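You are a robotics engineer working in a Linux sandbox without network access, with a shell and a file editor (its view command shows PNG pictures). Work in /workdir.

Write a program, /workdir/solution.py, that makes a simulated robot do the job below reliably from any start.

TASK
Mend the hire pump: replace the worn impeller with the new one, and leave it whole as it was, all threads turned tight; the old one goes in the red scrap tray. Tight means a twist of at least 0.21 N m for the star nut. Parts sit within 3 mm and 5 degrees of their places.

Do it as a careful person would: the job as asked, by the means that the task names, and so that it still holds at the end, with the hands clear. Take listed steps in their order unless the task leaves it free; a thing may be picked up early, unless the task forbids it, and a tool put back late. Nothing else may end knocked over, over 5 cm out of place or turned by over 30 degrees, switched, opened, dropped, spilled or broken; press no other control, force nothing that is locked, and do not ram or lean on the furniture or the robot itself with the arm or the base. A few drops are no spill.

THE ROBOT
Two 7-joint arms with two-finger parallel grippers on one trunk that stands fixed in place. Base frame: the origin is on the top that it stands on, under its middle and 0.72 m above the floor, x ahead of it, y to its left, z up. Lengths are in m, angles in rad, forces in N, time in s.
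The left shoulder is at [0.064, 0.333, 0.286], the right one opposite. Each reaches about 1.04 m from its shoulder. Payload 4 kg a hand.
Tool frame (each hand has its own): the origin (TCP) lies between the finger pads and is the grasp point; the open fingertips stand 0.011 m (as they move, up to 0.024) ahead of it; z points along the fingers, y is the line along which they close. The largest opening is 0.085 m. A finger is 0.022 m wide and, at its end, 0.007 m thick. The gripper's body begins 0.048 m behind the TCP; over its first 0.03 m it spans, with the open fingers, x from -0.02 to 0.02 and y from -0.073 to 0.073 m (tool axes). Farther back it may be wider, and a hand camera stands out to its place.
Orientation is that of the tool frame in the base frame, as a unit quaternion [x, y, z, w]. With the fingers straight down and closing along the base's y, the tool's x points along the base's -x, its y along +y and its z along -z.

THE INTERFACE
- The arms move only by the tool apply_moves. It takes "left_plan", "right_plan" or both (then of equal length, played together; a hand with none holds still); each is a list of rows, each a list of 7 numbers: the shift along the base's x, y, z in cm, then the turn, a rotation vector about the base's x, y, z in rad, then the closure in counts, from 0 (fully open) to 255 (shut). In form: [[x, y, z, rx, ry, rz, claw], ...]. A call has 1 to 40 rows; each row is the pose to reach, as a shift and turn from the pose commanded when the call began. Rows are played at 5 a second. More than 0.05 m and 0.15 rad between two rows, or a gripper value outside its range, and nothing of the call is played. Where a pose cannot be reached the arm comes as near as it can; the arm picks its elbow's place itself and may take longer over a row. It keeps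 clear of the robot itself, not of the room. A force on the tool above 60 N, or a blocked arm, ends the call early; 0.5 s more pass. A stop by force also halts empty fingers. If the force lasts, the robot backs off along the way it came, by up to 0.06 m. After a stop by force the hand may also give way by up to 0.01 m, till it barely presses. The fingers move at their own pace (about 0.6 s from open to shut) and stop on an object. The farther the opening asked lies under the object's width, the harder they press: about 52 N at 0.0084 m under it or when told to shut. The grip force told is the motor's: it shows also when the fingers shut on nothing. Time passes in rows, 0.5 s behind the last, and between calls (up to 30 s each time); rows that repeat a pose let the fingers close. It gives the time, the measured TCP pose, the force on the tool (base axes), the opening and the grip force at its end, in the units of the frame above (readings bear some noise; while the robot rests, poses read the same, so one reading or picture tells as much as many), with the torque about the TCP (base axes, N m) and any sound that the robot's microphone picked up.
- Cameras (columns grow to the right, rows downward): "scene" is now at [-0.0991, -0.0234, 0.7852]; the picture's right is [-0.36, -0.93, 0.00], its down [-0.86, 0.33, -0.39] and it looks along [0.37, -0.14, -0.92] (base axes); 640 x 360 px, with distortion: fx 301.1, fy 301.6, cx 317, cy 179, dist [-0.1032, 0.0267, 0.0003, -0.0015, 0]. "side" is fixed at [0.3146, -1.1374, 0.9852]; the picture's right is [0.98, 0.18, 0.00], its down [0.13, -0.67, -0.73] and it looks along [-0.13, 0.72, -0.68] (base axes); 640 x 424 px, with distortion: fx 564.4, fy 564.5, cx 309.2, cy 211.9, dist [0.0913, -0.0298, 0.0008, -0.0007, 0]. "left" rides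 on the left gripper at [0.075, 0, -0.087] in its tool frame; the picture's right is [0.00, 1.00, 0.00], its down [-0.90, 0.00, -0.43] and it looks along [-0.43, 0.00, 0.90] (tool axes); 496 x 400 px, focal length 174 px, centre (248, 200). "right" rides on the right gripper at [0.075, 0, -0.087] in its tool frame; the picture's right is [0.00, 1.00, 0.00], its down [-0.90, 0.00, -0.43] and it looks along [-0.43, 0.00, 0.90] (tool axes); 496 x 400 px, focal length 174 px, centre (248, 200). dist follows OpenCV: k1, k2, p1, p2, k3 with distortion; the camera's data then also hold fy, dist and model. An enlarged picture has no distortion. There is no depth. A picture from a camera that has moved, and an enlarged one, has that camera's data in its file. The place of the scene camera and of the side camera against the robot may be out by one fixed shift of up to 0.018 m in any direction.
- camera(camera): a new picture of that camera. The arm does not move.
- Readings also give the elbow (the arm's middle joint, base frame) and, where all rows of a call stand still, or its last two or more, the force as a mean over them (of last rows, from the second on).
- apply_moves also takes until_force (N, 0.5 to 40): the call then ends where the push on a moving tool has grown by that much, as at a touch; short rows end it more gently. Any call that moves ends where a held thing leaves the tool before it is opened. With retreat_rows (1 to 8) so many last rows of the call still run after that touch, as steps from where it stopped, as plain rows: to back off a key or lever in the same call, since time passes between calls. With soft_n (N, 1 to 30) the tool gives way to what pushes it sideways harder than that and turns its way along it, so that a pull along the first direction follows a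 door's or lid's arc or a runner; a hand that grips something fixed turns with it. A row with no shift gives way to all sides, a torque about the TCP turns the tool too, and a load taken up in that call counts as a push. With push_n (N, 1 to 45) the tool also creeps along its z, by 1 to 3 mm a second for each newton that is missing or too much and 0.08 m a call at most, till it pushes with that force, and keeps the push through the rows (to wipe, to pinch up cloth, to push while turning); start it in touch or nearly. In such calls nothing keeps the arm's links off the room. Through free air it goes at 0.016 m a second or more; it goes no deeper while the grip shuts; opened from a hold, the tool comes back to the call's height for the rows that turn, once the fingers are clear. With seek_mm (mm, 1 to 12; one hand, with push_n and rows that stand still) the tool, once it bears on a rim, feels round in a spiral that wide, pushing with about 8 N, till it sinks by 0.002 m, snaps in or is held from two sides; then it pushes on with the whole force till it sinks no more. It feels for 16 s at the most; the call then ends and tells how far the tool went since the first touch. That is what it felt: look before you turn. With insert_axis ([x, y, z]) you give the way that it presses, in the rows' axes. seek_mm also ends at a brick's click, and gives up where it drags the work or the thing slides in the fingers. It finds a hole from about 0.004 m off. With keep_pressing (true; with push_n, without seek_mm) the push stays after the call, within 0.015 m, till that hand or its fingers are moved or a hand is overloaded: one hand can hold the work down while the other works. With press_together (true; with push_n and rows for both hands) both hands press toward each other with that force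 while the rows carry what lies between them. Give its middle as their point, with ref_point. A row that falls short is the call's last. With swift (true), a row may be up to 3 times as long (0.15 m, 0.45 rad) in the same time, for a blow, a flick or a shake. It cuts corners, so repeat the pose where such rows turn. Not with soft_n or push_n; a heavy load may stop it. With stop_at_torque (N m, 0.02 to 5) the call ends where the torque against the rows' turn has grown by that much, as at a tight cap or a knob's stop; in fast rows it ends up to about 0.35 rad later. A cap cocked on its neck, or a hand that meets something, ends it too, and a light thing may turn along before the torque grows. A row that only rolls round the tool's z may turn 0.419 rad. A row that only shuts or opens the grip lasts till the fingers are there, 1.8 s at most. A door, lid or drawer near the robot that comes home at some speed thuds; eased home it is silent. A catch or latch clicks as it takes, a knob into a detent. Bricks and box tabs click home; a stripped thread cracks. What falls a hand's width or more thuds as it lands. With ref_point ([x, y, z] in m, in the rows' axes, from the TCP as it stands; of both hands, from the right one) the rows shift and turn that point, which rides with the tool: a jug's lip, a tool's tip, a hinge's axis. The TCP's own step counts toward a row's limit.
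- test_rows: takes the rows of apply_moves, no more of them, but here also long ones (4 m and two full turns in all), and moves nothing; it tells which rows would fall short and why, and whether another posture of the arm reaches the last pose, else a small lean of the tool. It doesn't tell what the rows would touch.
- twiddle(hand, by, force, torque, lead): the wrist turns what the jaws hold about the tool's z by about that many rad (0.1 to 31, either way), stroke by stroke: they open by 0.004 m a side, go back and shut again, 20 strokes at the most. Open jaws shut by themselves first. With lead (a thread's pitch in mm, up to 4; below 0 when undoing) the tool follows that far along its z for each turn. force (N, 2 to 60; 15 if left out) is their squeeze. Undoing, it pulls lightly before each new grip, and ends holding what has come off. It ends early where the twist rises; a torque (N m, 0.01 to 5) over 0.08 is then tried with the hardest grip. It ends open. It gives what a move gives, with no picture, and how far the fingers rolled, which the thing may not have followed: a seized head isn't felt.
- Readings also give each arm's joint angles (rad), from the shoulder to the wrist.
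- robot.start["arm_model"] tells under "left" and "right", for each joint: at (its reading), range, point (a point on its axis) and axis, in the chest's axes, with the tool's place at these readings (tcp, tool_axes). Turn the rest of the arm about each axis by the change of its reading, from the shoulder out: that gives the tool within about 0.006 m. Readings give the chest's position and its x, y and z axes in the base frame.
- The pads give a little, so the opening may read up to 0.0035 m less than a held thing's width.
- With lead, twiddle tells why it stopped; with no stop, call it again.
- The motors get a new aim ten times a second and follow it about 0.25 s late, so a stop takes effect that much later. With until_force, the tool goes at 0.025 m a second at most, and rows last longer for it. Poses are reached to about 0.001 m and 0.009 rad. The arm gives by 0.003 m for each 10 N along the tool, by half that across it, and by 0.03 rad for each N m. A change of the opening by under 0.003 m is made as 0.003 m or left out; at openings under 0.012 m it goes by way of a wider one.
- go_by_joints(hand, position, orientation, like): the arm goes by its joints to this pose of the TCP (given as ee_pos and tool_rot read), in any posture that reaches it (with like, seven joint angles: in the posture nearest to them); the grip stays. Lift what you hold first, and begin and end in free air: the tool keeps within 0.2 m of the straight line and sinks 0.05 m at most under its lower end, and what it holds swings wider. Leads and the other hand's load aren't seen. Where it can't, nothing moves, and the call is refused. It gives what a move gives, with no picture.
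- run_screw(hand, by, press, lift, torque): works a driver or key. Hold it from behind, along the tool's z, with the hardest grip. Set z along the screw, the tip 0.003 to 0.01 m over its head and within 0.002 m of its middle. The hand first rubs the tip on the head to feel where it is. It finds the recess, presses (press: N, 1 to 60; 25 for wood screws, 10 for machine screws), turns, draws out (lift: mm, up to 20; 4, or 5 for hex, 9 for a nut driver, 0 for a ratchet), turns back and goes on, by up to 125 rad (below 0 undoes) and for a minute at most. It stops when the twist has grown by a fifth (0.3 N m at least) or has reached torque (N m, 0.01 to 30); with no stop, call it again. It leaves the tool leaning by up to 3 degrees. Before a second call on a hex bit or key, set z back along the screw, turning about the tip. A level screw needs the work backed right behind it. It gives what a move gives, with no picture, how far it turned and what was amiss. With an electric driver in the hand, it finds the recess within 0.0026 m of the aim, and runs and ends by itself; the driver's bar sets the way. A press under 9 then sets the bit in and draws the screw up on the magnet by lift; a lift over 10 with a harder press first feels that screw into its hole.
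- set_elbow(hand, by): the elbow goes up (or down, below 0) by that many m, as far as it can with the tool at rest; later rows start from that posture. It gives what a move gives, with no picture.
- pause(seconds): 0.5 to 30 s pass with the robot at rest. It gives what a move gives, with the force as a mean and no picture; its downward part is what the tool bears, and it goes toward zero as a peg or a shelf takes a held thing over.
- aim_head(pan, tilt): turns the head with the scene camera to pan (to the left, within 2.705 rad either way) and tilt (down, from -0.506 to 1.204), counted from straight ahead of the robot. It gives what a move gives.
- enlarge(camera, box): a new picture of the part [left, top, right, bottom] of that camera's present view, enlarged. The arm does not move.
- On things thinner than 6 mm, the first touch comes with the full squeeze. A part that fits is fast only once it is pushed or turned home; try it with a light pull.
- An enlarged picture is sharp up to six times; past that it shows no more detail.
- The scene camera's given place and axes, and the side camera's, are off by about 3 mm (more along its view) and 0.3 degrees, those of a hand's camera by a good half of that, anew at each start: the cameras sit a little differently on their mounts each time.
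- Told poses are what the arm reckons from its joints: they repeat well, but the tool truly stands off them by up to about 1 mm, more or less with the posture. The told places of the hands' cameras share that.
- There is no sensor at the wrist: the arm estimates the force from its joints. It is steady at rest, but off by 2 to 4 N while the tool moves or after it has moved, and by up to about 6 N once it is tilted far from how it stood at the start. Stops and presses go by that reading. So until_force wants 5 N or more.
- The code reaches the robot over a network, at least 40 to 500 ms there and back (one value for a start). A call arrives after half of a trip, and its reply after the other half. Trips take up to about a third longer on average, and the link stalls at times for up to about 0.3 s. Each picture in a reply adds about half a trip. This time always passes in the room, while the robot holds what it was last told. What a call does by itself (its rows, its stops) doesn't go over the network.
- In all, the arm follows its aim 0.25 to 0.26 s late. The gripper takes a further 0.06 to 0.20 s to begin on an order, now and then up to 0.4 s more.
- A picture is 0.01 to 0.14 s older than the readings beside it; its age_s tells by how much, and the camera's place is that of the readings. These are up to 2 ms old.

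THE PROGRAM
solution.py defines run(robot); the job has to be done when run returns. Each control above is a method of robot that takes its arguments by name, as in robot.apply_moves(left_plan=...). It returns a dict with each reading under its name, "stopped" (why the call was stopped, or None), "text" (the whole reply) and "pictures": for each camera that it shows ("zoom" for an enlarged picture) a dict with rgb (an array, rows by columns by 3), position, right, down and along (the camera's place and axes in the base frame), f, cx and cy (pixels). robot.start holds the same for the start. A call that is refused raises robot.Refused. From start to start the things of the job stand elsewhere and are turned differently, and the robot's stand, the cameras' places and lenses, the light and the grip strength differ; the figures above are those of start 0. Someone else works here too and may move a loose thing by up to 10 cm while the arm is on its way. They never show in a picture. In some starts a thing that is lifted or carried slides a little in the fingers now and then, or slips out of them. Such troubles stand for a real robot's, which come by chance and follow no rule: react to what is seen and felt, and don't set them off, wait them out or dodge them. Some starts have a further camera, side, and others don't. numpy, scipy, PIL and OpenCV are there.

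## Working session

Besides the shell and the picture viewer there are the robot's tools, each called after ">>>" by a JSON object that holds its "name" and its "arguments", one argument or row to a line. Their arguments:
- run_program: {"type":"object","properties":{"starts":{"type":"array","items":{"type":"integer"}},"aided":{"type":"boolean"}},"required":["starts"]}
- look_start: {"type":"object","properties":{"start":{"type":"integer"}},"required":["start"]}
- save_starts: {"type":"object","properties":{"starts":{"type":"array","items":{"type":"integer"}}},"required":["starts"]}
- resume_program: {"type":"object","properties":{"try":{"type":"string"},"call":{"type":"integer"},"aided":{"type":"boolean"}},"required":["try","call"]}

Start 0 reads:
clock: 0.0
left_ee_pos: [0.4558, -0.0607, 0.3797]
left_tool_rot: [0.0, 1.0, 0.001, 0.0]
left_force: [0.0, 0.1, -0.1]
left_moment: [-0.01, 0.0, 0.0]
left_width: 0.0853
left_gripper_force: 0.1
left_joint angles: [0.862, 0.632, 0.225, 0.74, -0.134, 1.782, 2.433]
left_elbow: [0.2268, 0.144, 0.625]
right_ee_pos: [0.3968, -0.4851, 0.391]
right_tool_rot: [0.0, 1.0, 0.001, 0.0]
right_force: [0.0, 0.0, 0.1]
right_moment: [0.0, 0.0, 0.0]
right_width: 0.0853
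right_gripper_force: 0.1
right_joint angles: [0.122, 0.143, 0.668, 1.461, -0.089, 1.569, -2.599]
right_elbow: [0.1241, -0.329, 0.7019]
chest position: [0.0, 0.0, 0.2858]
chest axes: [[1.0, 0.0, 0.0], [0.0, 1.0, 0.0], [0.0, 0.0, 1.0]]
head pan, tilt: [-0.367, 1.169]
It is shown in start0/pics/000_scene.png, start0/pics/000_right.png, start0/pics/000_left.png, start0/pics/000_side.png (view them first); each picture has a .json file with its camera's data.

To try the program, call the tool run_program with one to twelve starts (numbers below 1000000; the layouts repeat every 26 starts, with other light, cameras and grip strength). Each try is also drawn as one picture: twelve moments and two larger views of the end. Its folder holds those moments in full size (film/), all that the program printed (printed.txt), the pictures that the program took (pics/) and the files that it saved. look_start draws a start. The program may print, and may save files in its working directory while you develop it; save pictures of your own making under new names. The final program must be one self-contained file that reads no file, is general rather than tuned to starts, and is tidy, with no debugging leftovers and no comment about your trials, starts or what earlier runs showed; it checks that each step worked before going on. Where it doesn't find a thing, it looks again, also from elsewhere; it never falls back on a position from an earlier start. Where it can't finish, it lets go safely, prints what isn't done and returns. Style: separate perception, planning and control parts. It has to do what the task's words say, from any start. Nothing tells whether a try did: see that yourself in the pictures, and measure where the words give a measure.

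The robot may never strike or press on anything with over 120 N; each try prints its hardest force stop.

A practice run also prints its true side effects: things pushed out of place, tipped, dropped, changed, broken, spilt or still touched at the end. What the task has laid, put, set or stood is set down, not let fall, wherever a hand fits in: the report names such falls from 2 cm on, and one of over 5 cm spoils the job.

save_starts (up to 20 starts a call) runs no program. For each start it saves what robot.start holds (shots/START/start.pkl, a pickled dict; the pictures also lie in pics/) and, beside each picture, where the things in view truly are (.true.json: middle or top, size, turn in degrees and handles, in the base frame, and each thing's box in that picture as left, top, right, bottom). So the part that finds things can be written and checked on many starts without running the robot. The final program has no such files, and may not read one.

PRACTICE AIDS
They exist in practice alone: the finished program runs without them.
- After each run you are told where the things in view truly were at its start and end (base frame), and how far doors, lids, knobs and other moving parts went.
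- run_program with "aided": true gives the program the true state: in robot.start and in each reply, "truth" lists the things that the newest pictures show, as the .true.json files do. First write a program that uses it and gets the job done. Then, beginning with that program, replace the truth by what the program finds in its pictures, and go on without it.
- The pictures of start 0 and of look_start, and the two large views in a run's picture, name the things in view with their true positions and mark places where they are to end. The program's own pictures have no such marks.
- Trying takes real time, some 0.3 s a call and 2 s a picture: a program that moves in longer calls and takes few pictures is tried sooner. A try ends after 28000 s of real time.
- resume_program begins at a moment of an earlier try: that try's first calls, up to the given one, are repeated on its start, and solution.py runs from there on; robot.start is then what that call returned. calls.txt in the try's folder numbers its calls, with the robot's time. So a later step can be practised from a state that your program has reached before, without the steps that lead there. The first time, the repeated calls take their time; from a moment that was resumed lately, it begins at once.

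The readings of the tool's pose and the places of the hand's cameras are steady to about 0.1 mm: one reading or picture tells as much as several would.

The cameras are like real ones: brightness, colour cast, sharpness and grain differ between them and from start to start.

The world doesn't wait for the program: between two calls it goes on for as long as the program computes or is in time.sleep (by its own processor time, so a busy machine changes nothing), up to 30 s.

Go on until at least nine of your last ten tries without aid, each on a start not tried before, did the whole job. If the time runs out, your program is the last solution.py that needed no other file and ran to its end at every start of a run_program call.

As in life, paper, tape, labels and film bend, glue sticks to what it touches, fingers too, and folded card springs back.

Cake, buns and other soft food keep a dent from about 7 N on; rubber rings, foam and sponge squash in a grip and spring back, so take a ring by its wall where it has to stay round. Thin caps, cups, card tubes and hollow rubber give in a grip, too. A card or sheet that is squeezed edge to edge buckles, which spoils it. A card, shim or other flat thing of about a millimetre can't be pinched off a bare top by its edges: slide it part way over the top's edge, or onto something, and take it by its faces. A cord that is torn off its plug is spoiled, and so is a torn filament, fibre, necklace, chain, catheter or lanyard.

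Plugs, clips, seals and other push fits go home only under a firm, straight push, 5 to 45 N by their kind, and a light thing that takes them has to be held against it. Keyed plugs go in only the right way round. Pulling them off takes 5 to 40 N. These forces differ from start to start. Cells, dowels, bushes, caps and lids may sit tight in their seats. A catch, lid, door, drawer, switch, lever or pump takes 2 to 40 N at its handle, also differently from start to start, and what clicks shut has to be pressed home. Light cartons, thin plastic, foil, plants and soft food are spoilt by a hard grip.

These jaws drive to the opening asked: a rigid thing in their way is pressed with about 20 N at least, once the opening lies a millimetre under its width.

```bash
cd /workdir; ls -laR . | head -60; cat start0/pics/*.json; nproc; free -g; python3 -c "import cv2, scipy, numpy; print(cv2.__version__, scipy.__version__, numpy.__version__)"
```

```text
.:
total 16
drwxr-xr-x  4 agent agent 4096 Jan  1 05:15 .
drwxr-xr-x 22 root  root  4096 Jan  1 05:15 ..
drwxr-xr-x  2 agent agent 4096 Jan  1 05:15 pics
drwxr-xr-x  3 agent agent 4096 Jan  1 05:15 start0

./pics:
total 8
drwxr-xr-x 2 agent agent 4096 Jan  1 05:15 .
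drwxr-xr-x 4 agent agent 4096 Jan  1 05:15 ..

./start0:
total 12
drwxr-xr-x 3 agent agent 4096 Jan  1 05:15 .
drwxr-xr-x 4 agent agent 4096 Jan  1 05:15 ..
drwxr-xr-x 2 agent agent 4096 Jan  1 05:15 pics

./start0/pics:
total 1248
drwxr-xr-x 2 agent agent   4096 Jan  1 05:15 .
drwxr-xr-x 3 agent agent   4096 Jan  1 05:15 ..
-rw-r--r-- 1 agent agent    195 Jan  1  1970 000_left.json
-rw-r--r-- 1 agent agent 299915 Jan  1  1970 000_left.png
-rw-r--r-- 1 agent agent    197 Jan  1  1970 000_right.json
-rw-r--r-- 1 agent agent 233299 Jan  1  1970 000_right.png
-rw-r--r-- 1 agent agent    280 Jan  1  1970 000_scene.json
-rw-r--r-- 1 agent agent 354205 Jan  1  1970 000_scene.png
-rw-r--r-- 1 agent agent    277 Jan  1  1970 000_side.json
-rw-r--r-- 1 agent agent 357634 Jan  1  1970 000_side.png
{"position": [0.3805, -0.0613, 0.4667], "right": [0.0001, 1.0, 0.002], "down": [0.9033, -0.0009, 0.4289], "along": [0.4289, 0.0018, -0.9033], "f": 174.2, "cx": 248.0, "cy": 200.0, "age_s": 0.051}{"position": [0.3218, -0.4856, 0.4783], "right": [-0.0002, 1.0, 0.0021], "down": [0.9029, -0.0007, 0.4297], "along": [0.4298, 0.0021, -0.9029], "f": 174.2, "cx": 248.0, "cy": 200.0, "age_s": 0.048}{"position": [-0.0991, -0.0234, 0.7852], "right": [-0.3582, -0.9336, 0.0], "down": [-0.8592, 0.3297, -0.3912], "along": [0.3653, -0.1402, -0.9203], "f": 301.1, "cx": 317.0, "cy": 179.0, "fy": 301.6, "dist": [-0.1032, 0.0267, 0.0003, -0.0015, 0], "model": "radial", "age_s": 0.037}{"position": [0.3146, -1.1374, 0.9852], "right": [0.9829, 0.1842, 0.0], "down": [0.1261, -0.6731, -0.7287], "along": [-0.1342, 0.7162, -0.6848], "f": 564.4, "cx": 309.2, "cy": 211.9, "fy": 564.5, "dist": [0.0913, -0.0298, 0.0008, -0.0007, 0], "model": "radial", "age_s": 0.085}2
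               total        used        free      shared  buff/cache   available
Mem:               3           0           3           0           0           3
Swap:              0           0           0
4.12.0 1.16.1 2.3.5
```

View /workdir/start0/pics/000_scene.png

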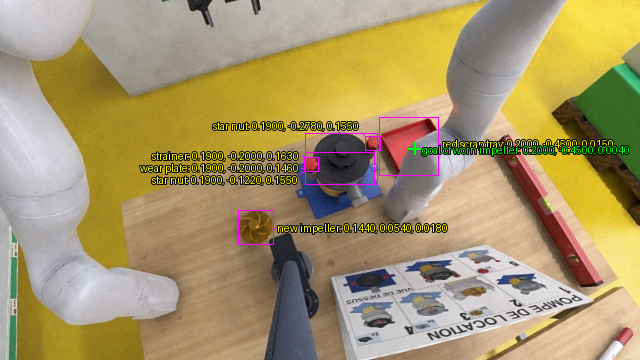

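View /workdir/start0/pics/000_right.png

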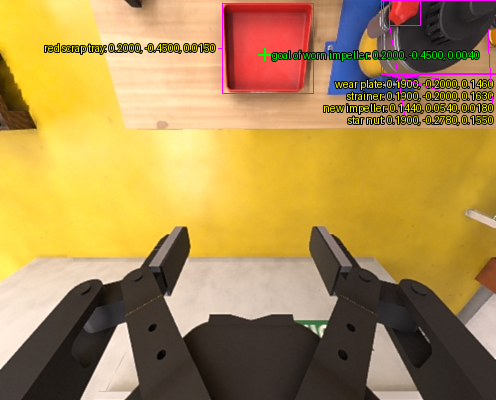

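View /workdir/start0/pics/000_left.png

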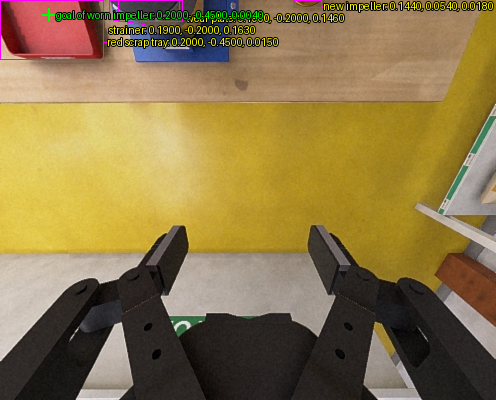

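View /workdir/start0/pics/000_side.png

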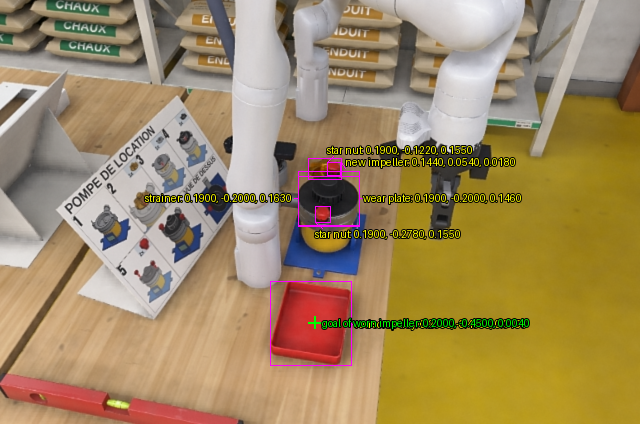

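>>> {"name": "save_starts", "arguments": {
  "starts": [0,1,2,3,4,5,6,7,8,9,10,11,12]
}}

```text
shots/0: start.pkl, pics/000_scene.true.json, pics/000_right.true.json, pics/000_left.true.json, pics/000_side.true.json
shots/1: start.pkl, pics/000_scene.true.json, pics/000_right.true.json, pics/000_left.true.json, pics/000_side.true.json
shots/2: start.pkl, pics/000_scene.true.json, pics/000_right.true.json, pics/000_left.true.json, pics/000_side.true.json
shots/3: start.pkl, pics/000_scene.true.json, pics/000_right.true.json, pics/000_left.true.json, pics/000_side.true.json
shots/4: start.pkl, pics/000_scene.true.json, pics/000_right.true.json, pics/000_left.true.json, pics/000_side.true.json
shots/5: start.pkl, pics/000_scene.true.json, pics/000_right.true.json, pics/000_left.true.json, pics/000_side.true.json
shots/6: start.pkl, pics/000_scene.true.json, pics/000_right.true.json, pics/000_left.true.json, pics/000_side.true.json
shots/7: start.pkl, pics/000_scene.true.json, pics/000_right.true.json, pics/000_left.true.json, pics/000_side.true.json
shots/8: start.pkl, pics/000_scene.true.json, pics/000_right.true.json, pics/000_left.true.json, pics/000_side.true.json
shots/9: start.pkl, pics/000_scene.true.json, pics/000_right.true.json, pics/000_left.true.json, pics/000_side.true.json
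shots/10: start.pkl, pics/000_scene.true.json, pics/000_right.true.json, pics/000_left.true.json, pics/000_side.true.json
shots/11: start.pkl, pics/000_scene.true.json, pics/000_right.true.json, pics/000_left.true.json, pics/000_side.true.json
shots/12: start.pkl, pics/000_scene.true.json, pics/000_right.true.json, pics/000_left.true.json, pics/000_side.true.json
```

>>> {"name": "look_start", "arguments": {
  "start": 1
}}

```text
clock: 0.0
left_ee_pos: [0.3724, -0.0522, 0.4618]
left_tool_rot: [0.001, 1.0, 0.0, -0.001]
left_force: [-0.1, 0.0, 0.0]
left_moment: [0.01, -0.02, 0.0]
left_width: 0.0853
left_gripper_force: 0.2
left_joint angles: [0.826, 0.506, -0.145, 0.686, 0.075, 1.953, 2.22]
left_elbow: [0.202, 0.1838, 0.6542]
right_ee_pos: [0.3137, -0.4437, 0.3948]
right_tool_rot: [0.0, 1.0, 0.0, 0.0]
right_force: [0.1, 0.0, 0.0]
right_moment: [0.02, 0.01, 0.01]
right_width: 0.0853
right_gripper_force: 0.0
right_joint angles: [-1.716, -0.166, -1.052, 1.635, -0.143, 1.587, -2.475]
right_elbow: [0.0622, -0.255, 0.7]
chest position: [-0.0001, -0.0001, 0.2858]
chest axes: [[1.0, 0.0, 0.0], [0.0, 1.0, 0.0], [0.0, 0.0, 1.0]]
head pan, tilt: [-0.452, 1.169]
pictures: runs/002_start1/pics/000_scene.png, runs/002_start1/pics/000_right.png, runs/002_start1/pics/000_left.png, runs/002_start1/pics/000_side.png
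```

>>> {"name": "save_starts", "arguments": {
  "starts": [13,14,15,16,17,18,19,20,21,22,23,24,25]
}}

```text
shots/13: start.pkl, pics/000_scene.true.json, pics/000_right.true.json, pics/000_left.true.json, pics/000_side.true.json
shots/14: start.pkl, pics/000_scene.true.json, pics/000_right.true.json, pics/000_left.true.json, pics/000_side.true.json
shots/15: start.pkl, pics/000_scene.true.json, pics/000_right.true.json, pics/000_left.true.json, pics/000_side.true.json
shots/16: start.pkl, pics/000_scene.true.json, pics/000_right.true.json, pics/000_left.true.json, pics/000_side.true.json
shots/17: start.pkl, pics/000_scene.true.json, pics/000_right.true.json, pics/000_left.true.json, pics/000_side.true.json
shots/18: start.pkl, pics/000_scene.true.json, pics/000_right.true.json, pics/000_left.true.json, pics/000_side.true.json
shots/19: start.pkl, pics/000_scene.true.json, pics/000_right.true.json, pics/000_left.true.json, pics/000_side.true.json
shots/20: start.pkl, pics/000_scene.true.json, pics/000_right.true.json, pics/000_left.true.json, pics/000_side.true.json
shots/21: start.pkl, pics/000_scene.true.json, pics/000_right.true.json, pics/000_left.true.json, pics/000_side.true.json
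shots/22: start.pkl, pics/000_scene.true.json, pics/000_right.true.json, pics/000_left.true.json, pics/000_side.true.json
shots/23: start.pkl, pics/000_scene.true.json, pics/000_right.true.json, pics/000_left.true.json, pics/000_side.true.json
shots/24: start.pkl, pics/000_scene.true.json, pics/000_right.true.json, pics/000_left.true.json, pics/000_side.true.json
shots/25: start.pkl, pics/000_scene.true.json, pics/000_right.true.json, pics/000_left.true.json, pics/000_side.true.json
```

```bash
cd /workdir; cat shots/0/pics/000_scene.true.json; echo; python3 -c "
import pickle
d=pickle.load(open('shots/0/start.pkl','rb'))
for k,v in d.items():
    if k=='pictures':
        for c,p in v.items(): print(c,{a:(b if a!='rgb' else b.shape) for a,b in p.items()})
    else: print(k, repr(v))
"; ls shots/0/pics
```

```text
{"time_s": 0.0, "things": [{"name": "wear plate", "centre": [0.19, -0.2, 0.146], "size": [0.184, 0.136, 0.023], "yaw": 90.0, "tilt": 0, "foot_top_z": [0.134, 0.157], "box": [305, 152, 374, 184]}, {"name": "strainer", "centre": [0.19, -0.2, 0.163], "size": [0.184, 0.136, 0.048], "yaw": 90.0, "tilt": 0, "foot_top_z": [0.139, 0.187], "box": [305, 133, 377, 184]}, {"name": "new impeller", "centre": [0.144, 0.054, 0.018], "size": [0.09, 0.09, 0.036], "yaw": 106.0, "tilt": 0, "foot_top_z": [0.0, 0.036], "box": [238, 210, 273, 244]}, {"name": "star nut", "centre": [0.19, -0.278, 0.155], "size": [0.03, 0.03, 0.024], "yaw": 90.0, "tilt": 0, "foot_top_z": [0.143, 0.167], "box": [365, 136, 380, 150]}, {"name": "star nut", "centre": [0.19, -0.122, 0.155], "size": [0.03, 0.03, 0.024], "yaw": 90.0, "tilt": 0, "foot_top_z": [0.143, 0.167], "box": [304, 157, 318, 171]}, {"name": "scrap", "top": [0.2, -0.45, 0.004], "size": [0.164, 0.134], "yaw": 90.0}, {"name": "red scrap tray",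 "centre": [0.2, -0.45, 0.015], "size": [0.17, 0.14, 0.03], "yaw": 90.0, "tilt": 0, "foot_top_z": [0.0, 0.03], "box": [379, 117, 438, 175]}]}
stopped None
text 'clock: 0.0\nleft_ee_pos: [0.4558, -0.0607, 0.3797]\nleft_tool_rot: [0.0, 1.0, 0.001, 0.0]\nleft_force: [0.0, 0.1, -0.1]\nleft_moment: [-0.01, 0.0, 0.0]\nleft_width: 0.0853\nleft_gripper_force: 0.1\nleft_joint angles: [0.862, 0.632, 0.225, 0.74, -0.134, 1.782, 2.433]\nleft_elbow: [0.2268, 0.144, 0.625]\nright_ee_pos: [0.3968, -0.4851, 0.391]\nright_tool_rot: [0.0, 1.0, 0.001, 0.0]\nright_force: [0.0, 0.0, 0.1]\nright_moment: [0.0, 0.0, 0.0]\nright_width: 0.0853\nright_gripper_force: 0.1\nright_joint angles: [0.122, 0.143, 0.668, 1.461, -0.089, 1.569, -2.599]\nright_elbow: [0.1241, -0.329, 0.7019]\nchest position: [0.0, 0.0, 0.2858]\nchest axes: [[1.0, 0.0, 0.0], [0.0, 1.0, 0.0], [0.0, 0.0, 1.0]]\nhead pan, tilt: [-0.367, 1.169]'
clock 0.0
left_ee_pos [0.4558, -0.0607, 0.3797]
left_tool_rot [0.0, 1.0, 0.001, 0.0]
left_force [0.0, 0.1, -0.1]
left_moment [-0.01, 0.0, 0.0]
left_width 0.0853
left_gripper_force 0.1
left_joint angles [0.862, 0.632, 0.225, 0.74, -0.134, 1.782, 2.433]
left_elbow [0.2268, 0.144, 0.625]
right_ee_pos [0.3968, -0.4851, 0.391]
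right_tool_rot [0.0, 1.0, 0.001, 0.0]
right_force [0.0, 0.0, 0.1]
right_moment [0.0, 0.0, 0.0]
right_width 0.0853
right_gripper_force 0.1
right_joint angles [0.122, 0.143, 0.668, 1.461, -0.089, 1.569, -2.599]
right_elbow [0.1241, -0.329, 0.7019]
chest position [0.0, 0.0, 0.2858]
chest axes [[1.0, 0.0, 0.0], [0.0, 1.0, 0.0], [0.0, 0.0, 1.0]]
head pan, tilt [-0.367, 1.169]
scene {'position': array([-0.0991, -0.0234,  0.7852]), 'right': array([-0.3582, -0.9336,  0.    ]), 'down': array([-0.8592,  0.3297, -0.3912]), 'along': array([ 0.3653, -0.1402, -0.9203]), 'f': 301.1, 'cx': 317.0, 'cy': 179.0, 'fy': 301.6, 'dist': array([-0.1032,  0.0267,  0.0003, -0.0015,  0.    ]), 'model': 'radial', 'age_s': 0.037, 'rgb': (360, 640, 3)}
right {'position': array([ 0.3218, -0.4856,  0.4783]), 'right': array([-2.0e-04,  1.0e+00,  2.1e-03]), 'down': array([ 9.029e-01, -7.000e-04,  4.297e-01]), 'along': array([ 0.4298,  0.0021, -0.9029]), 'f': 174.2, 'cx': 248.0, 'cy': 200.0, 'age_s': 0.048, 'rgb': (400, 496, 3)}
left {'position': array([ 0.3805, -0.0613,  0.4667]), 'right': array([1.e-04, 1.e+00, 2.e-03]), 'down': array([ 9.033e-01, -9.000e-04,  4.289e-01]), 'along': array([ 0.4289,  0.0018, -0.9033]), 'f': 174.2, 'cx': 248.0, 'cy': 200.0, 'age_s': 0.051, 'rgb': (400, 496, 3)}
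side {'position': array([ 0.3146, -1.1374,  0.9852]), 'right': array([0.9829, 0.1842, 0.    ]), 'down': array([ 0.1261, -0.6731, -0.7287]), 'along': array([-0.1342,  0.7162, -0.6848]), 'f': 564.4, 'cx': 309.2, 'cy': 211.9, 'fy': 564.5, 'dist': array([ 0.0913, -0.0298,  0.0008, -0.0007,  0.    ]), 'model': 'radial', 'age_s': 0.085, 'rgb': (424, 640, 3)}
arm_model {'left': {'at': [0.86254, 0.63146, 0.22532, 0.7395, -0.13439, 1.78181, 2.43369], 'range': [[-3.05433, 3.05433], [-2.19911, 2.19911], [-3.05433, 3.05433], [0.03491, 2.53073], [-3.05433, 3.05433], [-2.04204, 2.04204], [-3.05433, 3.05433]], 'point': [[0.06, 0.33, -0.1283], [0.0641, 0.3335, 0.0], [0.1497, 0.2433, 0.1699], [0.2265, 0.1441, 0.3388], [0.3774, 0.0066, 0.3815], [0.456, -0.0609, 0.4036], [0.4559, -0.0608, 0.2361]], 'axis': [[0.0, 0.0, -1.0], [0.7595, 0.6505, 0.0], [0.384, -0.4483, 0.8072], [0.6229, 0.7711, 0.1319], [0.743, -0.636, 0.2086], [0.6501, 0.7598, 0.0009], [-0.0001, 0.0012, -1.0]], 'slides': [False, False, False, False, False, False, False], 'tcp': [0.4559, -0.0606, 0.0941], 'tool_axes': [[-1.0, -0.0002, 0.0001], [-0.0002, 1.0, 0.0012], [-0.0001, 0.0012, -1.0]]}, 'right': {'at': [0.12165, 0.14242, 0.66916, 1.46049, -0.08971, 1.56923, -2.5988], 'range': [[-3.05433, 3.05433], [-2.19911, 2.19911], [-3.05433, 3.05433], [0.03491, 2.53073], [-3.05433, 3.05433], [-2.04204, 2.04204], [-3.05433, 3.05433]], 'point': [[0.06, -0.33, -0.1283], [0.0607, -0.3353, 0.0], [0.0911, -0.338, 0.2083], [0.124, -0.329, 0.416], [0.3057, -0.4312, 0.415], [0.3965, -0.4857, 0.4149], [0.3967, -0.4854, 0.2474]], 'axis': [[0.0, 0.0, 1.0], [-0.1213, 0.9926, 0.0], [-0.1409, -0.0172, -0.9899], [0.5143, 0.8531, -0.088], [-0.8563, 0.5165, 0.0018], [0.5165, 0.8563, 0.0016], [-0.0006, -0.0014, 1.0]], 'slides': [False, False, False, False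, False, False, False], 'tcp': [0.3968, -0.4852, 0.1054], 'tool_axes': [[-1.0, -0.0001, -0.0006], [-0.0001, 1.0, 0.0014], [0.0006, 0.0014, -1.0]]}}
000_left.json
000_left.png
000_left.true.json
000_right.json
000_right.png
000_right.true.json
000_scene.json
000_scene.png
000_scene.true.json
000_side.json
000_side.png
000_side.true.json
```

```bash
cd /workdir; cat > tools_dump.py <<'E'
import pickle,json,glob,numpy as np,cv2
ims=[]
for s in range(26):
    d=pickle.load(open(f'shots/{s}/start.pkl','rb'))
    th={}
    for f in sorted(glob.glob(f'shots/{s}/pics/*.true.json')):
        for t in json.load(open(f))['things']:
            th[(t['name'],tuple(t.get('centre',t.get('top'))))]=t
    print(s, list(d['pictures']), d['left_ee_pos'], d['right_ee_pos'], d['head pan, tilt'], d['pictures']['scene']['position'], d['pictures']['scene']['f'], d['pictures']['left']['f'], d['chest position'])
    for k,t in sorted(th.items()): print('    ',k,t['size'],t['yaw'])
    im=d['pictures']['scene']['rgb'].copy()
    cv2.putText(im,str(s),(5,25),0,0.9,(255,0,0),2)
    ims.append(im)
for j in range(0,26,9):
    x=ims[j:j+9]
    while len(x)<9: x.append(x[0]*0)
    cv2.imwrite(f'pics/scenes{j}.png',np.vstack([np.hstack(x[i:i+3]) for i in (0,3,6)])[:,:,::-1])
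E
python3 tools_dump.py
```

```text
0 ['scene', 'right', 'left', 'side'] [0.4558, -0.0607, 0.3797] [0.3968, -0.4851, 0.391] [-0.367, 1.169] [-0.0991 -0.0234  0.7852] 301.1 174.2 [0.0, 0.0, 0.2858]
     ('new impeller', (0.144, 0.054, 0.018)) [0.09, 0.09, 0.036] 106.0
     ('red scrap tray', (0.2, -0.45, 0.015)) [0.17, 0.14, 0.03] 90.0
     ('scrap', (0.2, -0.45, 0.004)) [0.164, 0.134] 90.0
     ('star nut', (0.19, -0.278, 0.155)) [0.03, 0.03, 0.024] 90.0
     ('star nut', (0.19, -0.122, 0.155)) [0.03, 0.03, 0.024] 90.0
     ('strainer', (0.19, -0.2, 0.163)) [0.184, 0.136, 0.048] 90.0
     ('wear plate', (0.19, -0.2, 0.146)) [0.184, 0.136, 0.023] 90.0
1 ['scene', 'right', 'left', 'side'] [0.3724, -0.0522, 0.4618] [0.3137, -0.4437, 0.3948] [-0.452, 1.169] [-0.1014 -0.0286  0.7851] 329.4 174.2 [-0.0001, -0.0001, 0.2858]
     ('new impeller', (0.155, 0.025, 0.018)) [0.09, 0.09, 0.036] -147.0
     ('red scrap tray', (0.2, -0.45, 0.015)) [0.17, 0.14, 0.03] 90.0
     ('scrap', (0.2, -0.45, 0.004)) [0.164, 0.134] 90.0
     ('star nut', (0.19, -0.278, 0.155)) [0.03, 0.03, 0.024] 90.0
     ('star nut', (0.19, -0.122, 0.155)) [0.03, 0.03, 0.024] 90.0
     ('strainer', (0.19, -0.2, 0.163)) [0.184, 0.136, 0.048] 90.0
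     ('wear plate', (0.19, -0.2, 0.146)) [0.184, 0.136, 0.023] 90.0
2 ['scene', 'right', 'left', 'side'] [0.4569, -0.0485, 0.4274] [0.3137, -0.4436, 0.407] [-0.251, 1.176] [-0.0974 -0.016   0.7847] 242.1 174.2 [0.0, -0.0001, 0.2859]
     ('new impeller', (0.148, 0.067, 0.018)) [0.09, 0.09, 0.036] -72.0
     ('red scrap tray', (0.2, -0.45, 0.015)) [0.17, 0.14, 0.03] 90.0
     ('scrap', (0.2, -0.45, 0.004)) [0.164, 0.134] 90.0
     ('star nut', (0.19, -0.278, 0.155)) [0.03, 0.03, 0.024] 90.0
     ('star nut', (0.19, -0.122, 0.155)) [0.03, 0.03, 0.024] 90.0
     ('strainer', (0.19, -0.2, 0.163)) [0.184, 0.136, 0.048] 90.0
     ('wear plate', (0.19, -0.2, 0.146)) [0.184, 0.136, 0.023] 90.0
3 ['scene', 'right', 'left', 'side'] [0.3362, 0.169, 0.4356] [0.4205, -0.1865, 0.385] [-0.159, 1.087] [-0.0886 -0.0115  0.7909] 304.4 174.2 [-0.0, 0.0, 0.2859]
     ('leaflet', (0.261, -0.219, 0.133)) [0.42, 0.193, 0.265] 139.0
     ('new impeller', (0.204, 0.199, 0.018)) [0.09, 0.09, 0.036] 94.0
     ('red scrap tray', (0.566, -0.141, 0.015)) [0.17, 0.14, 0.03] 135.0
     ('scrap', (0.566, -0.141, 0.004)) [0.164, 0.134] 135.0
     ('star nut', (0.327, 0.083, 0.155)) [0.03, 0.03, 0.024] 135.0
     ('star nut', (0.437, -0.027, 0.155)) [0.03, 0.03, 0.024] 135.0
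     ('strainer', (0.382, 0.028, 0.163)) [0.184, 0.136, 0.048] 135.0
     ('wear plate', (0.382, 0.028, 0.146)) [0.184, 0.136, 0.023] 135.0
4 ['scene', 'right', 'left', 'side'] [0.3755, -0.0196, 0.4558] [0.4242, -0.5382, 0.3891] [-0.742, 1.201] [-0.1139 -0.0422  0.7832] 281.3 174.2 [-0.0001, 0.0, 0.2858]
     ('new impeller', (0.235, 0.097, 0.018)) [0.09, 0.09, 0.036] -10.0
     ('scrap', (0.2, -0.45, 0.004)) [0.164, 0.134] 90.0
     ('star nut', (0.19, -0.278, 0.155)) [0.03, 0.03, 0.024] 90.0
     ('star nut', (0.19, -0.122, 0.155)) [0.03, 0.03, 0.024] 90.0
     ('strainer', (0.19, -0.2, 0.163)) [0.184, 0.136, 0.048] 90.0
     ('wear plate', (0.19, -0.2, 0.146)) [0.184, 0.136, 0.023] 90.0
5 ['scene', 'right', 'left', 'side'] [0.4583, -0.03, 0.4049] [0.2547, -0.2775, 0.4674] [-0.581, 1.189] [-0.1069 -0.0349  0.784 ] 270.2 174.2 [0.0001, 0.0001, 0.2857]
     ('new impeller', (0.179, 0.1, 0.018)) [0.09, 0.09, 0.036] 112.0
     ('scrap', (0.2, -0.45, 0.004)) [0.164, 0.134] 90.0
     ('star nut', (0.19, -0.278, 0.155)) [0.03, 0.03, 0.024] 90.0
     ('star nut', (0.19, -0.122, 0.155)) [0.03, 0.03, 0.024] 90.0
     ('strainer', (0.19, -0.2, 0.163)) [0.184, 0.136, 0.048] 90.0
     ('wear plate', (0.19, -0.2, 0.146)) [0.184, 0.136, 0.023] 90.0
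6 ['scene', 'right', 'left', 'side'] [0.3712, -0.0632, 0.4417] [0.3831, -0.4422, 0.4512] [-0.33, 1.143] [-0.0961 -0.0218  0.7869] 312.5 174.2 [-0.0001, -0.0002, 0.2858]
     ('new impeller', (0.105, 0.181, 0.018)) [0.09, 0.09, 0.036] 21.0
     ('scrap', (0.2, -0.35, 0.004)) [0.164, 0.134] 90.0
     ('star nut', (0.19, -0.178, 0.155)) [0.03, 0.03, 0.024] 90.0
     ('star nut', (0.19, -0.022, 0.155)) [0.03, 0.03, 0.024] 90.0
     ('strainer', (0.19, -0.1, 0.163)) [0.184, 0.136, 0.048] 90.0
     ('wear plate', (0.19, -0.1, 0.146)) [0.184, 0.136, 0.023] 90.0
7 ['scene', 'right', 'left', 'side'] [0.3397, 0.1609, 0.413] [0.3314, -0.1795, 0.4656] [0.194, 1.004] [-0.0823  0.0153  0.7972] 273.3 174.2 [-0.0, -0.0001, 0.2858]
     ('leaflet', (0.288, -0.259, 0.133)) [0.42, 0.193, 0.265] 137.0
     ('new impeller', (0.305, 0.192, 0.018)) [0.09, 0.09, 0.036] -113.0
     ('scrap', (0.601, -0.177, 0.004)) [0.164, 0.134] 135.0
     ('star nut', (0.362, 0.048, 0.155)) [0.03, 0.03, 0.024] 135.0
     ('star nut', (0.472, -0.062, 0.155)) [0.03, 0.03, 0.024] 135.0
     ('strainer', (0.417, -0.007, 0.163)) [0.184, 0.136, 0.048] 135.0
     ('wear plate', (0.417, -0.007, 0.146)) [0.184, 0.136, 0.023] 135.0
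8 ['scene', 'right', 'left', 'side'] [0.3595, 0.1109, 0.411] [0.4084, -0.211, 0.3697] [-0.052, 1.009] [-0.0814 -0.004   0.7968] 255.5 174.2 [0.0, -0.0, 0.2857]
     ('leaflet', (0.242, -0.185, 0.133)) [0.42, 0.193, 0.265] 147.0
     ('new impeller', (0.286, 0.159, 0.018)) [0.09, 0.09, 0.036] 90.0
     ('red scrap tray', (0.601, -0.177, 0.015)) [0.17, 0.14, 0.03] 135.0
     ('scrap', (0.601, -0.177, 0.004)) [0.164, 0.134] 135.0
     ('star nut', (0.362, 0.048, 0.155)) [0.03, 0.03, 0.024] 135.0
     ('star nut', (0.472, -0.062, 0.155)) [0.03, 0.03, 0.024] 135.0
     ('strainer', (0.417, -0.007, 0.163)) [0.184, 0.136, 0.048] 135.0
     ('wear plate', (0.417, -0.007, 0.146)) [0.184, 0.136, 0.023] 135.0
9 ['scene', 'right', 'left', 'side'] [0.4591, -0.0209, 0.4002] [0.3072, -0.4477, 0.4352] [-0.091, 1.009] [-0.0816 -0.0072  0.7966] 247.8 174.2 [-0.0, 0.0, 0.2858]
     ('leaflet', (0.462, -0.217, 0.133)) [0.42, 0.193, 0.265] -85.0
     ('new impeller', (0.257, -0.352, 0.018)) [0.09, 0.09, 0.036] -111.0
     ('scrap', (0.1, 0.15, 0.004)) [0.164, 0.134] -90.0
     ('star nut', (0.11, -0.178, 0.155)) [0.03, 0.03, 0.024] -90.0
     ('star nut', (0.11, -0.022, 0.155)) [0.03, 0.03, 0.024] -90.0
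     ('strainer', (0.11, -0.1, 0.163)) [0.184, 0.136, 0.048] -90.0
     ('wear plate', (0.11, -0.1, 0.146)) [0.184, 0.136, 0.023] -90.0
10 ['scene', 'right', 'left', 'side'] [0.3743, -0.0424, 0.4501] [0.3207, -0.4386, 0.4643] [0.232, 1.201] [-0.0993  0.0143  0.7832] 335.9 174.2 [-0.0001, 0.0001, 0.2858]
     ('leaflet', (0.503, -0.016, 0.133)) [0.42, 0.193, 0.265] -81.0
     ('new impeller', (0.215, -0.294, 0.018)) [0.09, 0.09, 0.036] 119.0
     ('scrap', (0.1, 0.15, 0.004)) [0.164, 0.134] -90.0
     ('star nut', (0.11, -0.178, 0.155)) [0.03, 0.03, 0.024] -90.0
     ('star nut', (0.11, -0.022, 0.155)) [0.03, 0.03, 0.024] -90.0
     ('strainer', (0.11, -0.1, 0.163)) [0.184, 0.136, 0.048] -90.0
     ('wear plate', (0.11, -0.1, 0.146)) [0.184, 0.136, 0.023] -90.0
11 ['scene', 'right', 'left', 'side'] [0.3347, 0.1718, 0.4681] [0.3439, -0.1516, 0.423] [0.002, 1.042] [-8.400e-02  2.000e-04  7.941e-01] 262.2 174.2 [-0.0001, -0.0, 0.2858]
     ('leaflet', (0.324, -0.271, 0.133)) [0.42, 0.193, 0.265] 151.0
     ('new impeller', (0.23, 0.19, 0.018)) [0.09, 0.09, 0.036] -107.0
     ('scrap', (0.601, -0.177, 0.004)) [0.164, 0.134] 135.0
     ('star nut', (0.362, 0.048, 0.155)) [0.03, 0.03, 0.024] 135.0
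     ('star nut', (0.472, -0.062, 0.155)) [0.03, 0.03, 0.024] 135.0
     ('strainer', (0.417, -0.007, 0.163)) [0.184, 0.136, 0.048] 135.0
     ('wear plate', (0.417, -0.007, 0.146)) [0.184, 0.136, 0.023] 135.0
12 ['scene', 'right', 'left', 'side'] [0.3425, 0.1555, 0.4603] [0.4041, -0.2212, 0.3837] [0.183, 1.218] [-0.1002  0.0111  0.7821] 303.7 174.2 [0.0001, 0.0001, 0.2857]
     ('new impeller', (0.012, 0.201, 0.018)) [0.09, 0.09, 0.036] -110.0
     ('red scrap tray', (0.2, -0.25, 0.015)) [0.17, 0.14, 0.03] 90.0
     ('scrap', (0.2, -0.25, 0.004)) [0.164, 0.134] 90.0
     ('star nut', (0.19, -0.078, 0.155)) [0.03, 0.03, 0.024] 90.0
     ('star nut', (0.19, 0.078, 0.155)) [0.03, 0.03, 0.024] 90.0
     ('strainer', (0.19, 0.0, 0.163)) [0.184, 0.136, 0.048] 90.0
     ('wear plate', (0.19, 0.0, 0.146)) [0.184, 0.136, 0.023] 90.0
13 ['scene', 'right', 'left', 'side'] [0.4378, 0.1422, 0.3426] [0.3477, -0.1419, 0.3885] [0.051, 1.0] [-0.0808  0.004   0.7974] 255.0 174.2 [0.0002, -0.0, 0.2858]
     ('leaflet', (0.228, -0.185, 0.133)) [0.42, 0.193, 0.265] 140.0
     ('new impeller', (0.296, 0.158, 0.018)) [0.09, 0.09, 0.036] 73.0
     ('scrap', (0.601, -0.177, 0.004)) [0.164, 0.134] 135.0
     ('star nut', (0.362, 0.048, 0.155)) [0.03, 0.03, 0.024] 135.0
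     ('star nut', (0.472, -0.062, 0.155)) [0.03, 0.03, 0.024] 135.0
     ('strainer', (0.417, -0.007, 0.163)) [0.184, 0.136, 0.048] 135.0
     ('wear plate', (0.417, -0.007, 0.146)) [0.184, 0.136, 0.023] 135.0
14 ['scene', 'right', 'left', 'side'] [0.4413, 0.1297, 0.3426] [0.4072, -0.2134, 0.3676] [0.023, 1.018] [-0.0819  0.0017  0.7961] 257.0 174.2 [0.0001, -0.0, 0.2859]
     ('leaflet', (0.27, -0.183, 0.133)) [0.42, 0.193, 0.265] 146.0
     ('new impeller', (0.275, 0.14, 0.018)) [0.09, 0.09, 0.036] 180.0
     ('red scrap tray', (0.601, -0.177, 0.015)) [0.17, 0.14, 0.03] 135.0
     ('scrap', (0.601, -0.177, 0.004)) [0.164, 0.134] 135.0
     ('star nut', (0.362, 0.048, 0.155)) [0.03, 0.03, 0.024] 135.0
     ('star nut', (0.472, -0.062, 0.155)) [0.03, 0.03, 0.024] 135.0
     ('strainer', (0.417, -0.007, 0.163)) [0.184, 0.136, 0.048] 135.0
     ('wear plate', (0.417, -0.007, 0.146)) [0.184, 0.136, 0.023] 135.0
15 ['scene', 'right', 'left', 'side'] [0.4599, -0.001, 0.4169] [0.4208, -0.4572, 0.3655] [-0.302, 1.178] [-0.0985 -0.0192  0.7846] 257.1 174.2 [-0.0001, -0.0, 0.2857]
     ('leaflet', (0.457, -0.2, 0.133)) [0.42, 0.193, 0.265] -102.0
     ('new impeller', (0.213, -0.282, 0.018)) [0.09, 0.09, 0.036] 57.0
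     ('scrap', (0.1, 0.15, 0.004)) [0.164, 0.134] -90.0
     ('star nut', (0.11, -0.178, 0.155)) [0.03, 0.03, 0.024] -90.0
     ('star nut', (0.11, -0.022, 0.155)) [0.03, 0.03, 0.024] -90.0
     ('strainer', (0.11, -0.1, 0.163)) [0.184, 0.136, 0.048] -90.0
     ('wear plate', (0.11, -0.1, 0.146)) [0.184, 0.136, 0.023] -90.0
16 ['scene', 'right', 'left', 'side'] [0.3374, 0.1667, 0.4497] [0.3251, -0.1874, 0.4214] [0.182, 1.021] [-0.0836  0.014   0.7958] 269.7 174.2 [-0.0001, -0.0, 0.2856]
     ('leaflet', (0.24, -0.211, 0.133)) [0.42, 0.193, 0.265] 147.0
     ('new impeller', (0.265, 0.159, 0.018)) [0.09, 0.09, 0.036] -118.0
     ('scrap', (0.601, -0.177, 0.004)) [0.164, 0.134] 135.0
     ('star nut', (0.362, 0.048, 0.155)) [0.03, 0.03, 0.024] 135.0
     ('star nut', (0.472, -0.062, 0.155)) [0.03, 0.03, 0.024] 135.0
     ('strainer', (0.417, -0.007, 0.163)) [0.184, 0.136, 0.048] 135.0
     ('wear plate', (0.417, -0.007, 0.146)) [0.184, 0.136, 0.023] 135.0
17 ['scene', 'right', 'left', 'side'] [0.3533, 0.1298, 0.378] [0.3553, -0.1233, 0.4246] [-0.054, 1.061] [-0.0856 -0.004   0.7927] 257.0 174.2 [-0.0001, -0.0, 0.2859]
     ('leaflet', (0.27, -0.248, 0.133)) [0.42, 0.193, 0.265] 147.0
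     ('new impeller', (0.233, 0.158, 0.018)) [0.09, 0.09, 0.036] 93.0
     ('scrap', (0.53, -0.177, 0.004)) [0.164, 0.134] 135.0
     ('star nut', (0.291, 0.048, 0.155)) [0.03, 0.03, 0.024] 135.0
     ('star nut', (0.402, -0.062, 0.155)) [0.03, 0.03, 0.024] 135.0
     ('strainer', (0.346, -0.007, 0.163)) [0.184, 0.136, 0.048] 135.0
     ('wear plate', (0.346, -0.007, 0.146)) [0.184, 0.136, 0.023] 135.0
18 ['scene', 'right', 'left', 'side'] [0.4555, -0.0637, 0.3775] [0.3637, -0.4781, 0.4129] [-0.367, 1.22] [-0.1034 -0.0217  0.782 ] 257.5 174.2 [-0.0, -0.0001, 0.2858]
     ('leaflet', (0.483, -0.066, 0.133)) [0.42, 0.193, 0.265] -96.0
     ('new impeller', (0.191, -0.266, 0.018)) [0.09, 0.09, 0.036] -62.0
     ('scrap', (0.1, 0.15, 0.004)) [0.164, 0.134] -90.0
     ('star nut', (0.11, -0.178, 0.155)) [0.03, 0.03, 0.024] -90.0
     ('star nut', (0.11, -0.022, 0.155)) [0.03, 0.03, 0.024] -90.0
     ('strainer', (0.11, -0.1, 0.163)) [0.184, 0.136, 0.048] -90.0
     ('wear plate', (0.11, -0.1, 0.146)) [0.184, 0.136, 0.023] -90.0
19 ['scene', 'right', 'left', 'side'] [0.338, 0.1655, 0.4547] [0.3581, -0.115, 0.406] [-0.099, 1.014] [-0.082  -0.0077  0.7964] 307.2 174.2 [-0.0001, 0.0001, 0.2856]
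     ('leaflet', (0.309, -0.304, 0.133)) [0.42, 0.193, 0.265] 131.0
     ('new impeller', (0.294, 0.196, 0.018)) [0.09, 0.09, 0.036] -132.0
     ('scrap', (0.601, -0.177, 0.004)) [0.164, 0.134] 135.0
     ('star nut', (0.362, 0.048, 0.155)) [0.03, 0.03, 0.024] 135.0
     ('star nut', (0.472, -0.062, 0.155)) [0.03, 0.03, 0.024] 135.0
     ('strainer', (0.417, -0.007, 0.163)) [0.184, 0.136, 0.048] 135.0
     ('wear plate', (0.417, -0.007, 0.146)) [0.184, 0.136, 0.023] 135.0
20 ['scene', 'right', 'left', 'side'] [0.3524, 0.1327, 0.3901] [0.3381, -0.1652, 0.4493] [0.145, 1.07] [-0.0871  0.0106  0.7921] 252.0 174.2 [0.0, -0.0, 0.2857]
     ('leaflet', (0.291, -0.247, 0.133)) [0.42, 0.193, 0.265] 127.0
     ('new impeller', (0.168, 0.086, 0.018)) [0.09, 0.09, 0.036] 141.0
     ('scrap', (0.601, -0.177, 0.004)) [0.164, 0.134] 135.0
     ('star nut', (0.362, 0.048, 0.155)) [0.03, 0.03, 0.024] 135.0
     ('star nut', (0.472, -0.062, 0.155)) [0.03, 0.03, 0.024] 135.0
     ('strainer', (0.417, -0.007, 0.163)) [0.184, 0.136, 0.048] 135.0
     ('wear plate', (0.417, -0.007, 0.146)) [0.184, 0.136, 0.023] 135.0
21 ['scene', 'right', 'left', 'side'] [0.3567, 0.1185, 0.4243] [0.3339, -0.1733, 0.4525] [0.145, 1.037] [-0.0844  0.011   0.7945] 270.8 174.2 [0.0001, 0.0, 0.2858]
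     ('leaflet', (0.291, -0.236, 0.133)) [0.42, 0.193, 0.265] 147.0
     ('new impeller', (0.22, 0.143, 0.018)) [0.09, 0.09, 0.036] 107.0
     ('scrap', (0.601, -0.177, 0.004)) [0.164, 0.134] 135.0
     ('star nut', (0.362, 0.048, 0.155)) [0.03, 0.03, 0.024] 135.0
     ('star nut', (0.472, -0.062, 0.155)) [0.03, 0.03, 0.024] 135.0
     ('strainer', (0.417, -0.007, 0.163)) [0.184, 0.136, 0.048] 135.0
     ('wear plate', (0.417, -0.007, 0.146)) [0.184, 0.136, 0.023] 135.0
22 ['scene', 'right', 'left', 'side'] [0.3611, 0.1056, 0.3904] [0.3345, -0.1718, 0.4268] [-0.045, 1.052] [-0.0848 -0.0035  0.7933] 283.9 174.2 [0.0001, -0.0, 0.2857]
     ('leaflet', (0.236, -0.17, 0.133)) [0.42, 0.193, 0.265] 138.0
     ('new impeller', (0.186, 0.148, 0.018)) [0.09, 0.09, 0.036] -56.0
     ('scrap', (0.601, -0.177, 0.004)) [0.164, 0.134] 135.0
     ('star nut', (0.362, 0.048, 0.155)) [0.03, 0.03, 0.024] 135.0
     ('star nut', (0.472, -0.062, 0.155)) [0.03, 0.03, 0.024] 135.0
     ('strainer', (0.417, -0.007, 0.163)) [0.184, 0.136, 0.048] 135.0
     ('wear plate', (0.417, -0.007, 0.146)) [0.184, 0.136, 0.023] 135.0
23 ['scene', 'right', 'left', 'side'] [0.4573, -0.0501, 0.369] [0.3585, -0.4953, 0.4222] [-0.515, 1.201] [-0.1057 -0.0309  0.7832] 309.4 174.2 [-0.0002, -0.0, 0.2859]
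     ('leaflet', (0.503, -0.119, 0.133)) [0.42, 0.193, 0.265] -89.0
     ('new impeller', (0.192, -0.322, 0.018)) [0.09, 0.09, 0.036] 107.0
     ('scrap', (0.1, 0.15, 0.004)) [0.164, 0.134] -90.0
     ('star nut', (0.11, -0.178, 0.155)) [0.03, 0.03, 0.024] -90.0
     ('star nut', (0.11, -0.022, 0.155)) [0.03, 0.03, 0.024] -90.0
     ('strainer', (0.11, -0.1, 0.163)) [0.184, 0.136, 0.048] -90.0
     ('wear plate', (0.11, -0.1, 0.146)) [0.184, 0.136, 0.023] -90.0
24 ['scene', 'right', 'left', 'side'] [0.3299, 0.1813, 0.4707] [0.3345, -0.1721, 0.4118] [0.269, 1.038] [-0.0864  0.0202  0.7945] 334.0 174.2 [-0.0001, 0.0, 0.2858]
     ('leaflet', (0.326, -0.268, 0.133)) [0.42, 0.193, 0.265] 144.0
     ('new impeller', (0.269, 0.257, 0.018)) [0.09, 0.09, 0.036] 150.0
     ('scrap', (0.601, -0.177, 0.004)) [0.164, 0.134] 135.0
     ('star nut', (0.362, 0.048, 0.155)) [0.03, 0.03, 0.024] 135.0
     ('star nut', (0.472, -0.062, 0.155)) [0.03, 0.03, 0.024] 135.0
     ('strainer', (0.417, -0.007, 0.163)) [0.184, 0.136, 0.048] 135.0
     ('wear plate', (0.417, -0.007, 0.146)) [0.184, 0.136, 0.023] 135.0
25 ['scene', 'right', 'left', 'side'] [0.3659, 0.0871, 0.3868] [0.3231, -0.1931, 0.4641] [0.047, 1.037] [-0.0836  0.0036  0.7946] 326.4 174.2 [0.0001, -0.0001, 0.2856]
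     ('leaflet', (0.211, -0.193, 0.133)) [0.42, 0.193, 0.265] 145.0
     ('new impeller', (0.209, 0.222, 0.018)) [0.09, 0.09, 0.036] 20.0
     ('scrap', (0.601, -0.247, 0.004)) [0.164, 0.134] 135.0
     ('star nut', (0.362, -0.022, 0.155)) [0.03, 0.03, 0.024] 135.0
     ('star nut', (0.472, -0.133, 0.155)) [0.03, 0.03, 0.024] 135.0
     ('strainer', (0.417, -0.078, 0.163)) [0.184, 0.136, 0.048] 135.0
     ('wear plate', (0.417, -0.078, 0.146)) [0.184, 0.136, 0.023] 135.0
```

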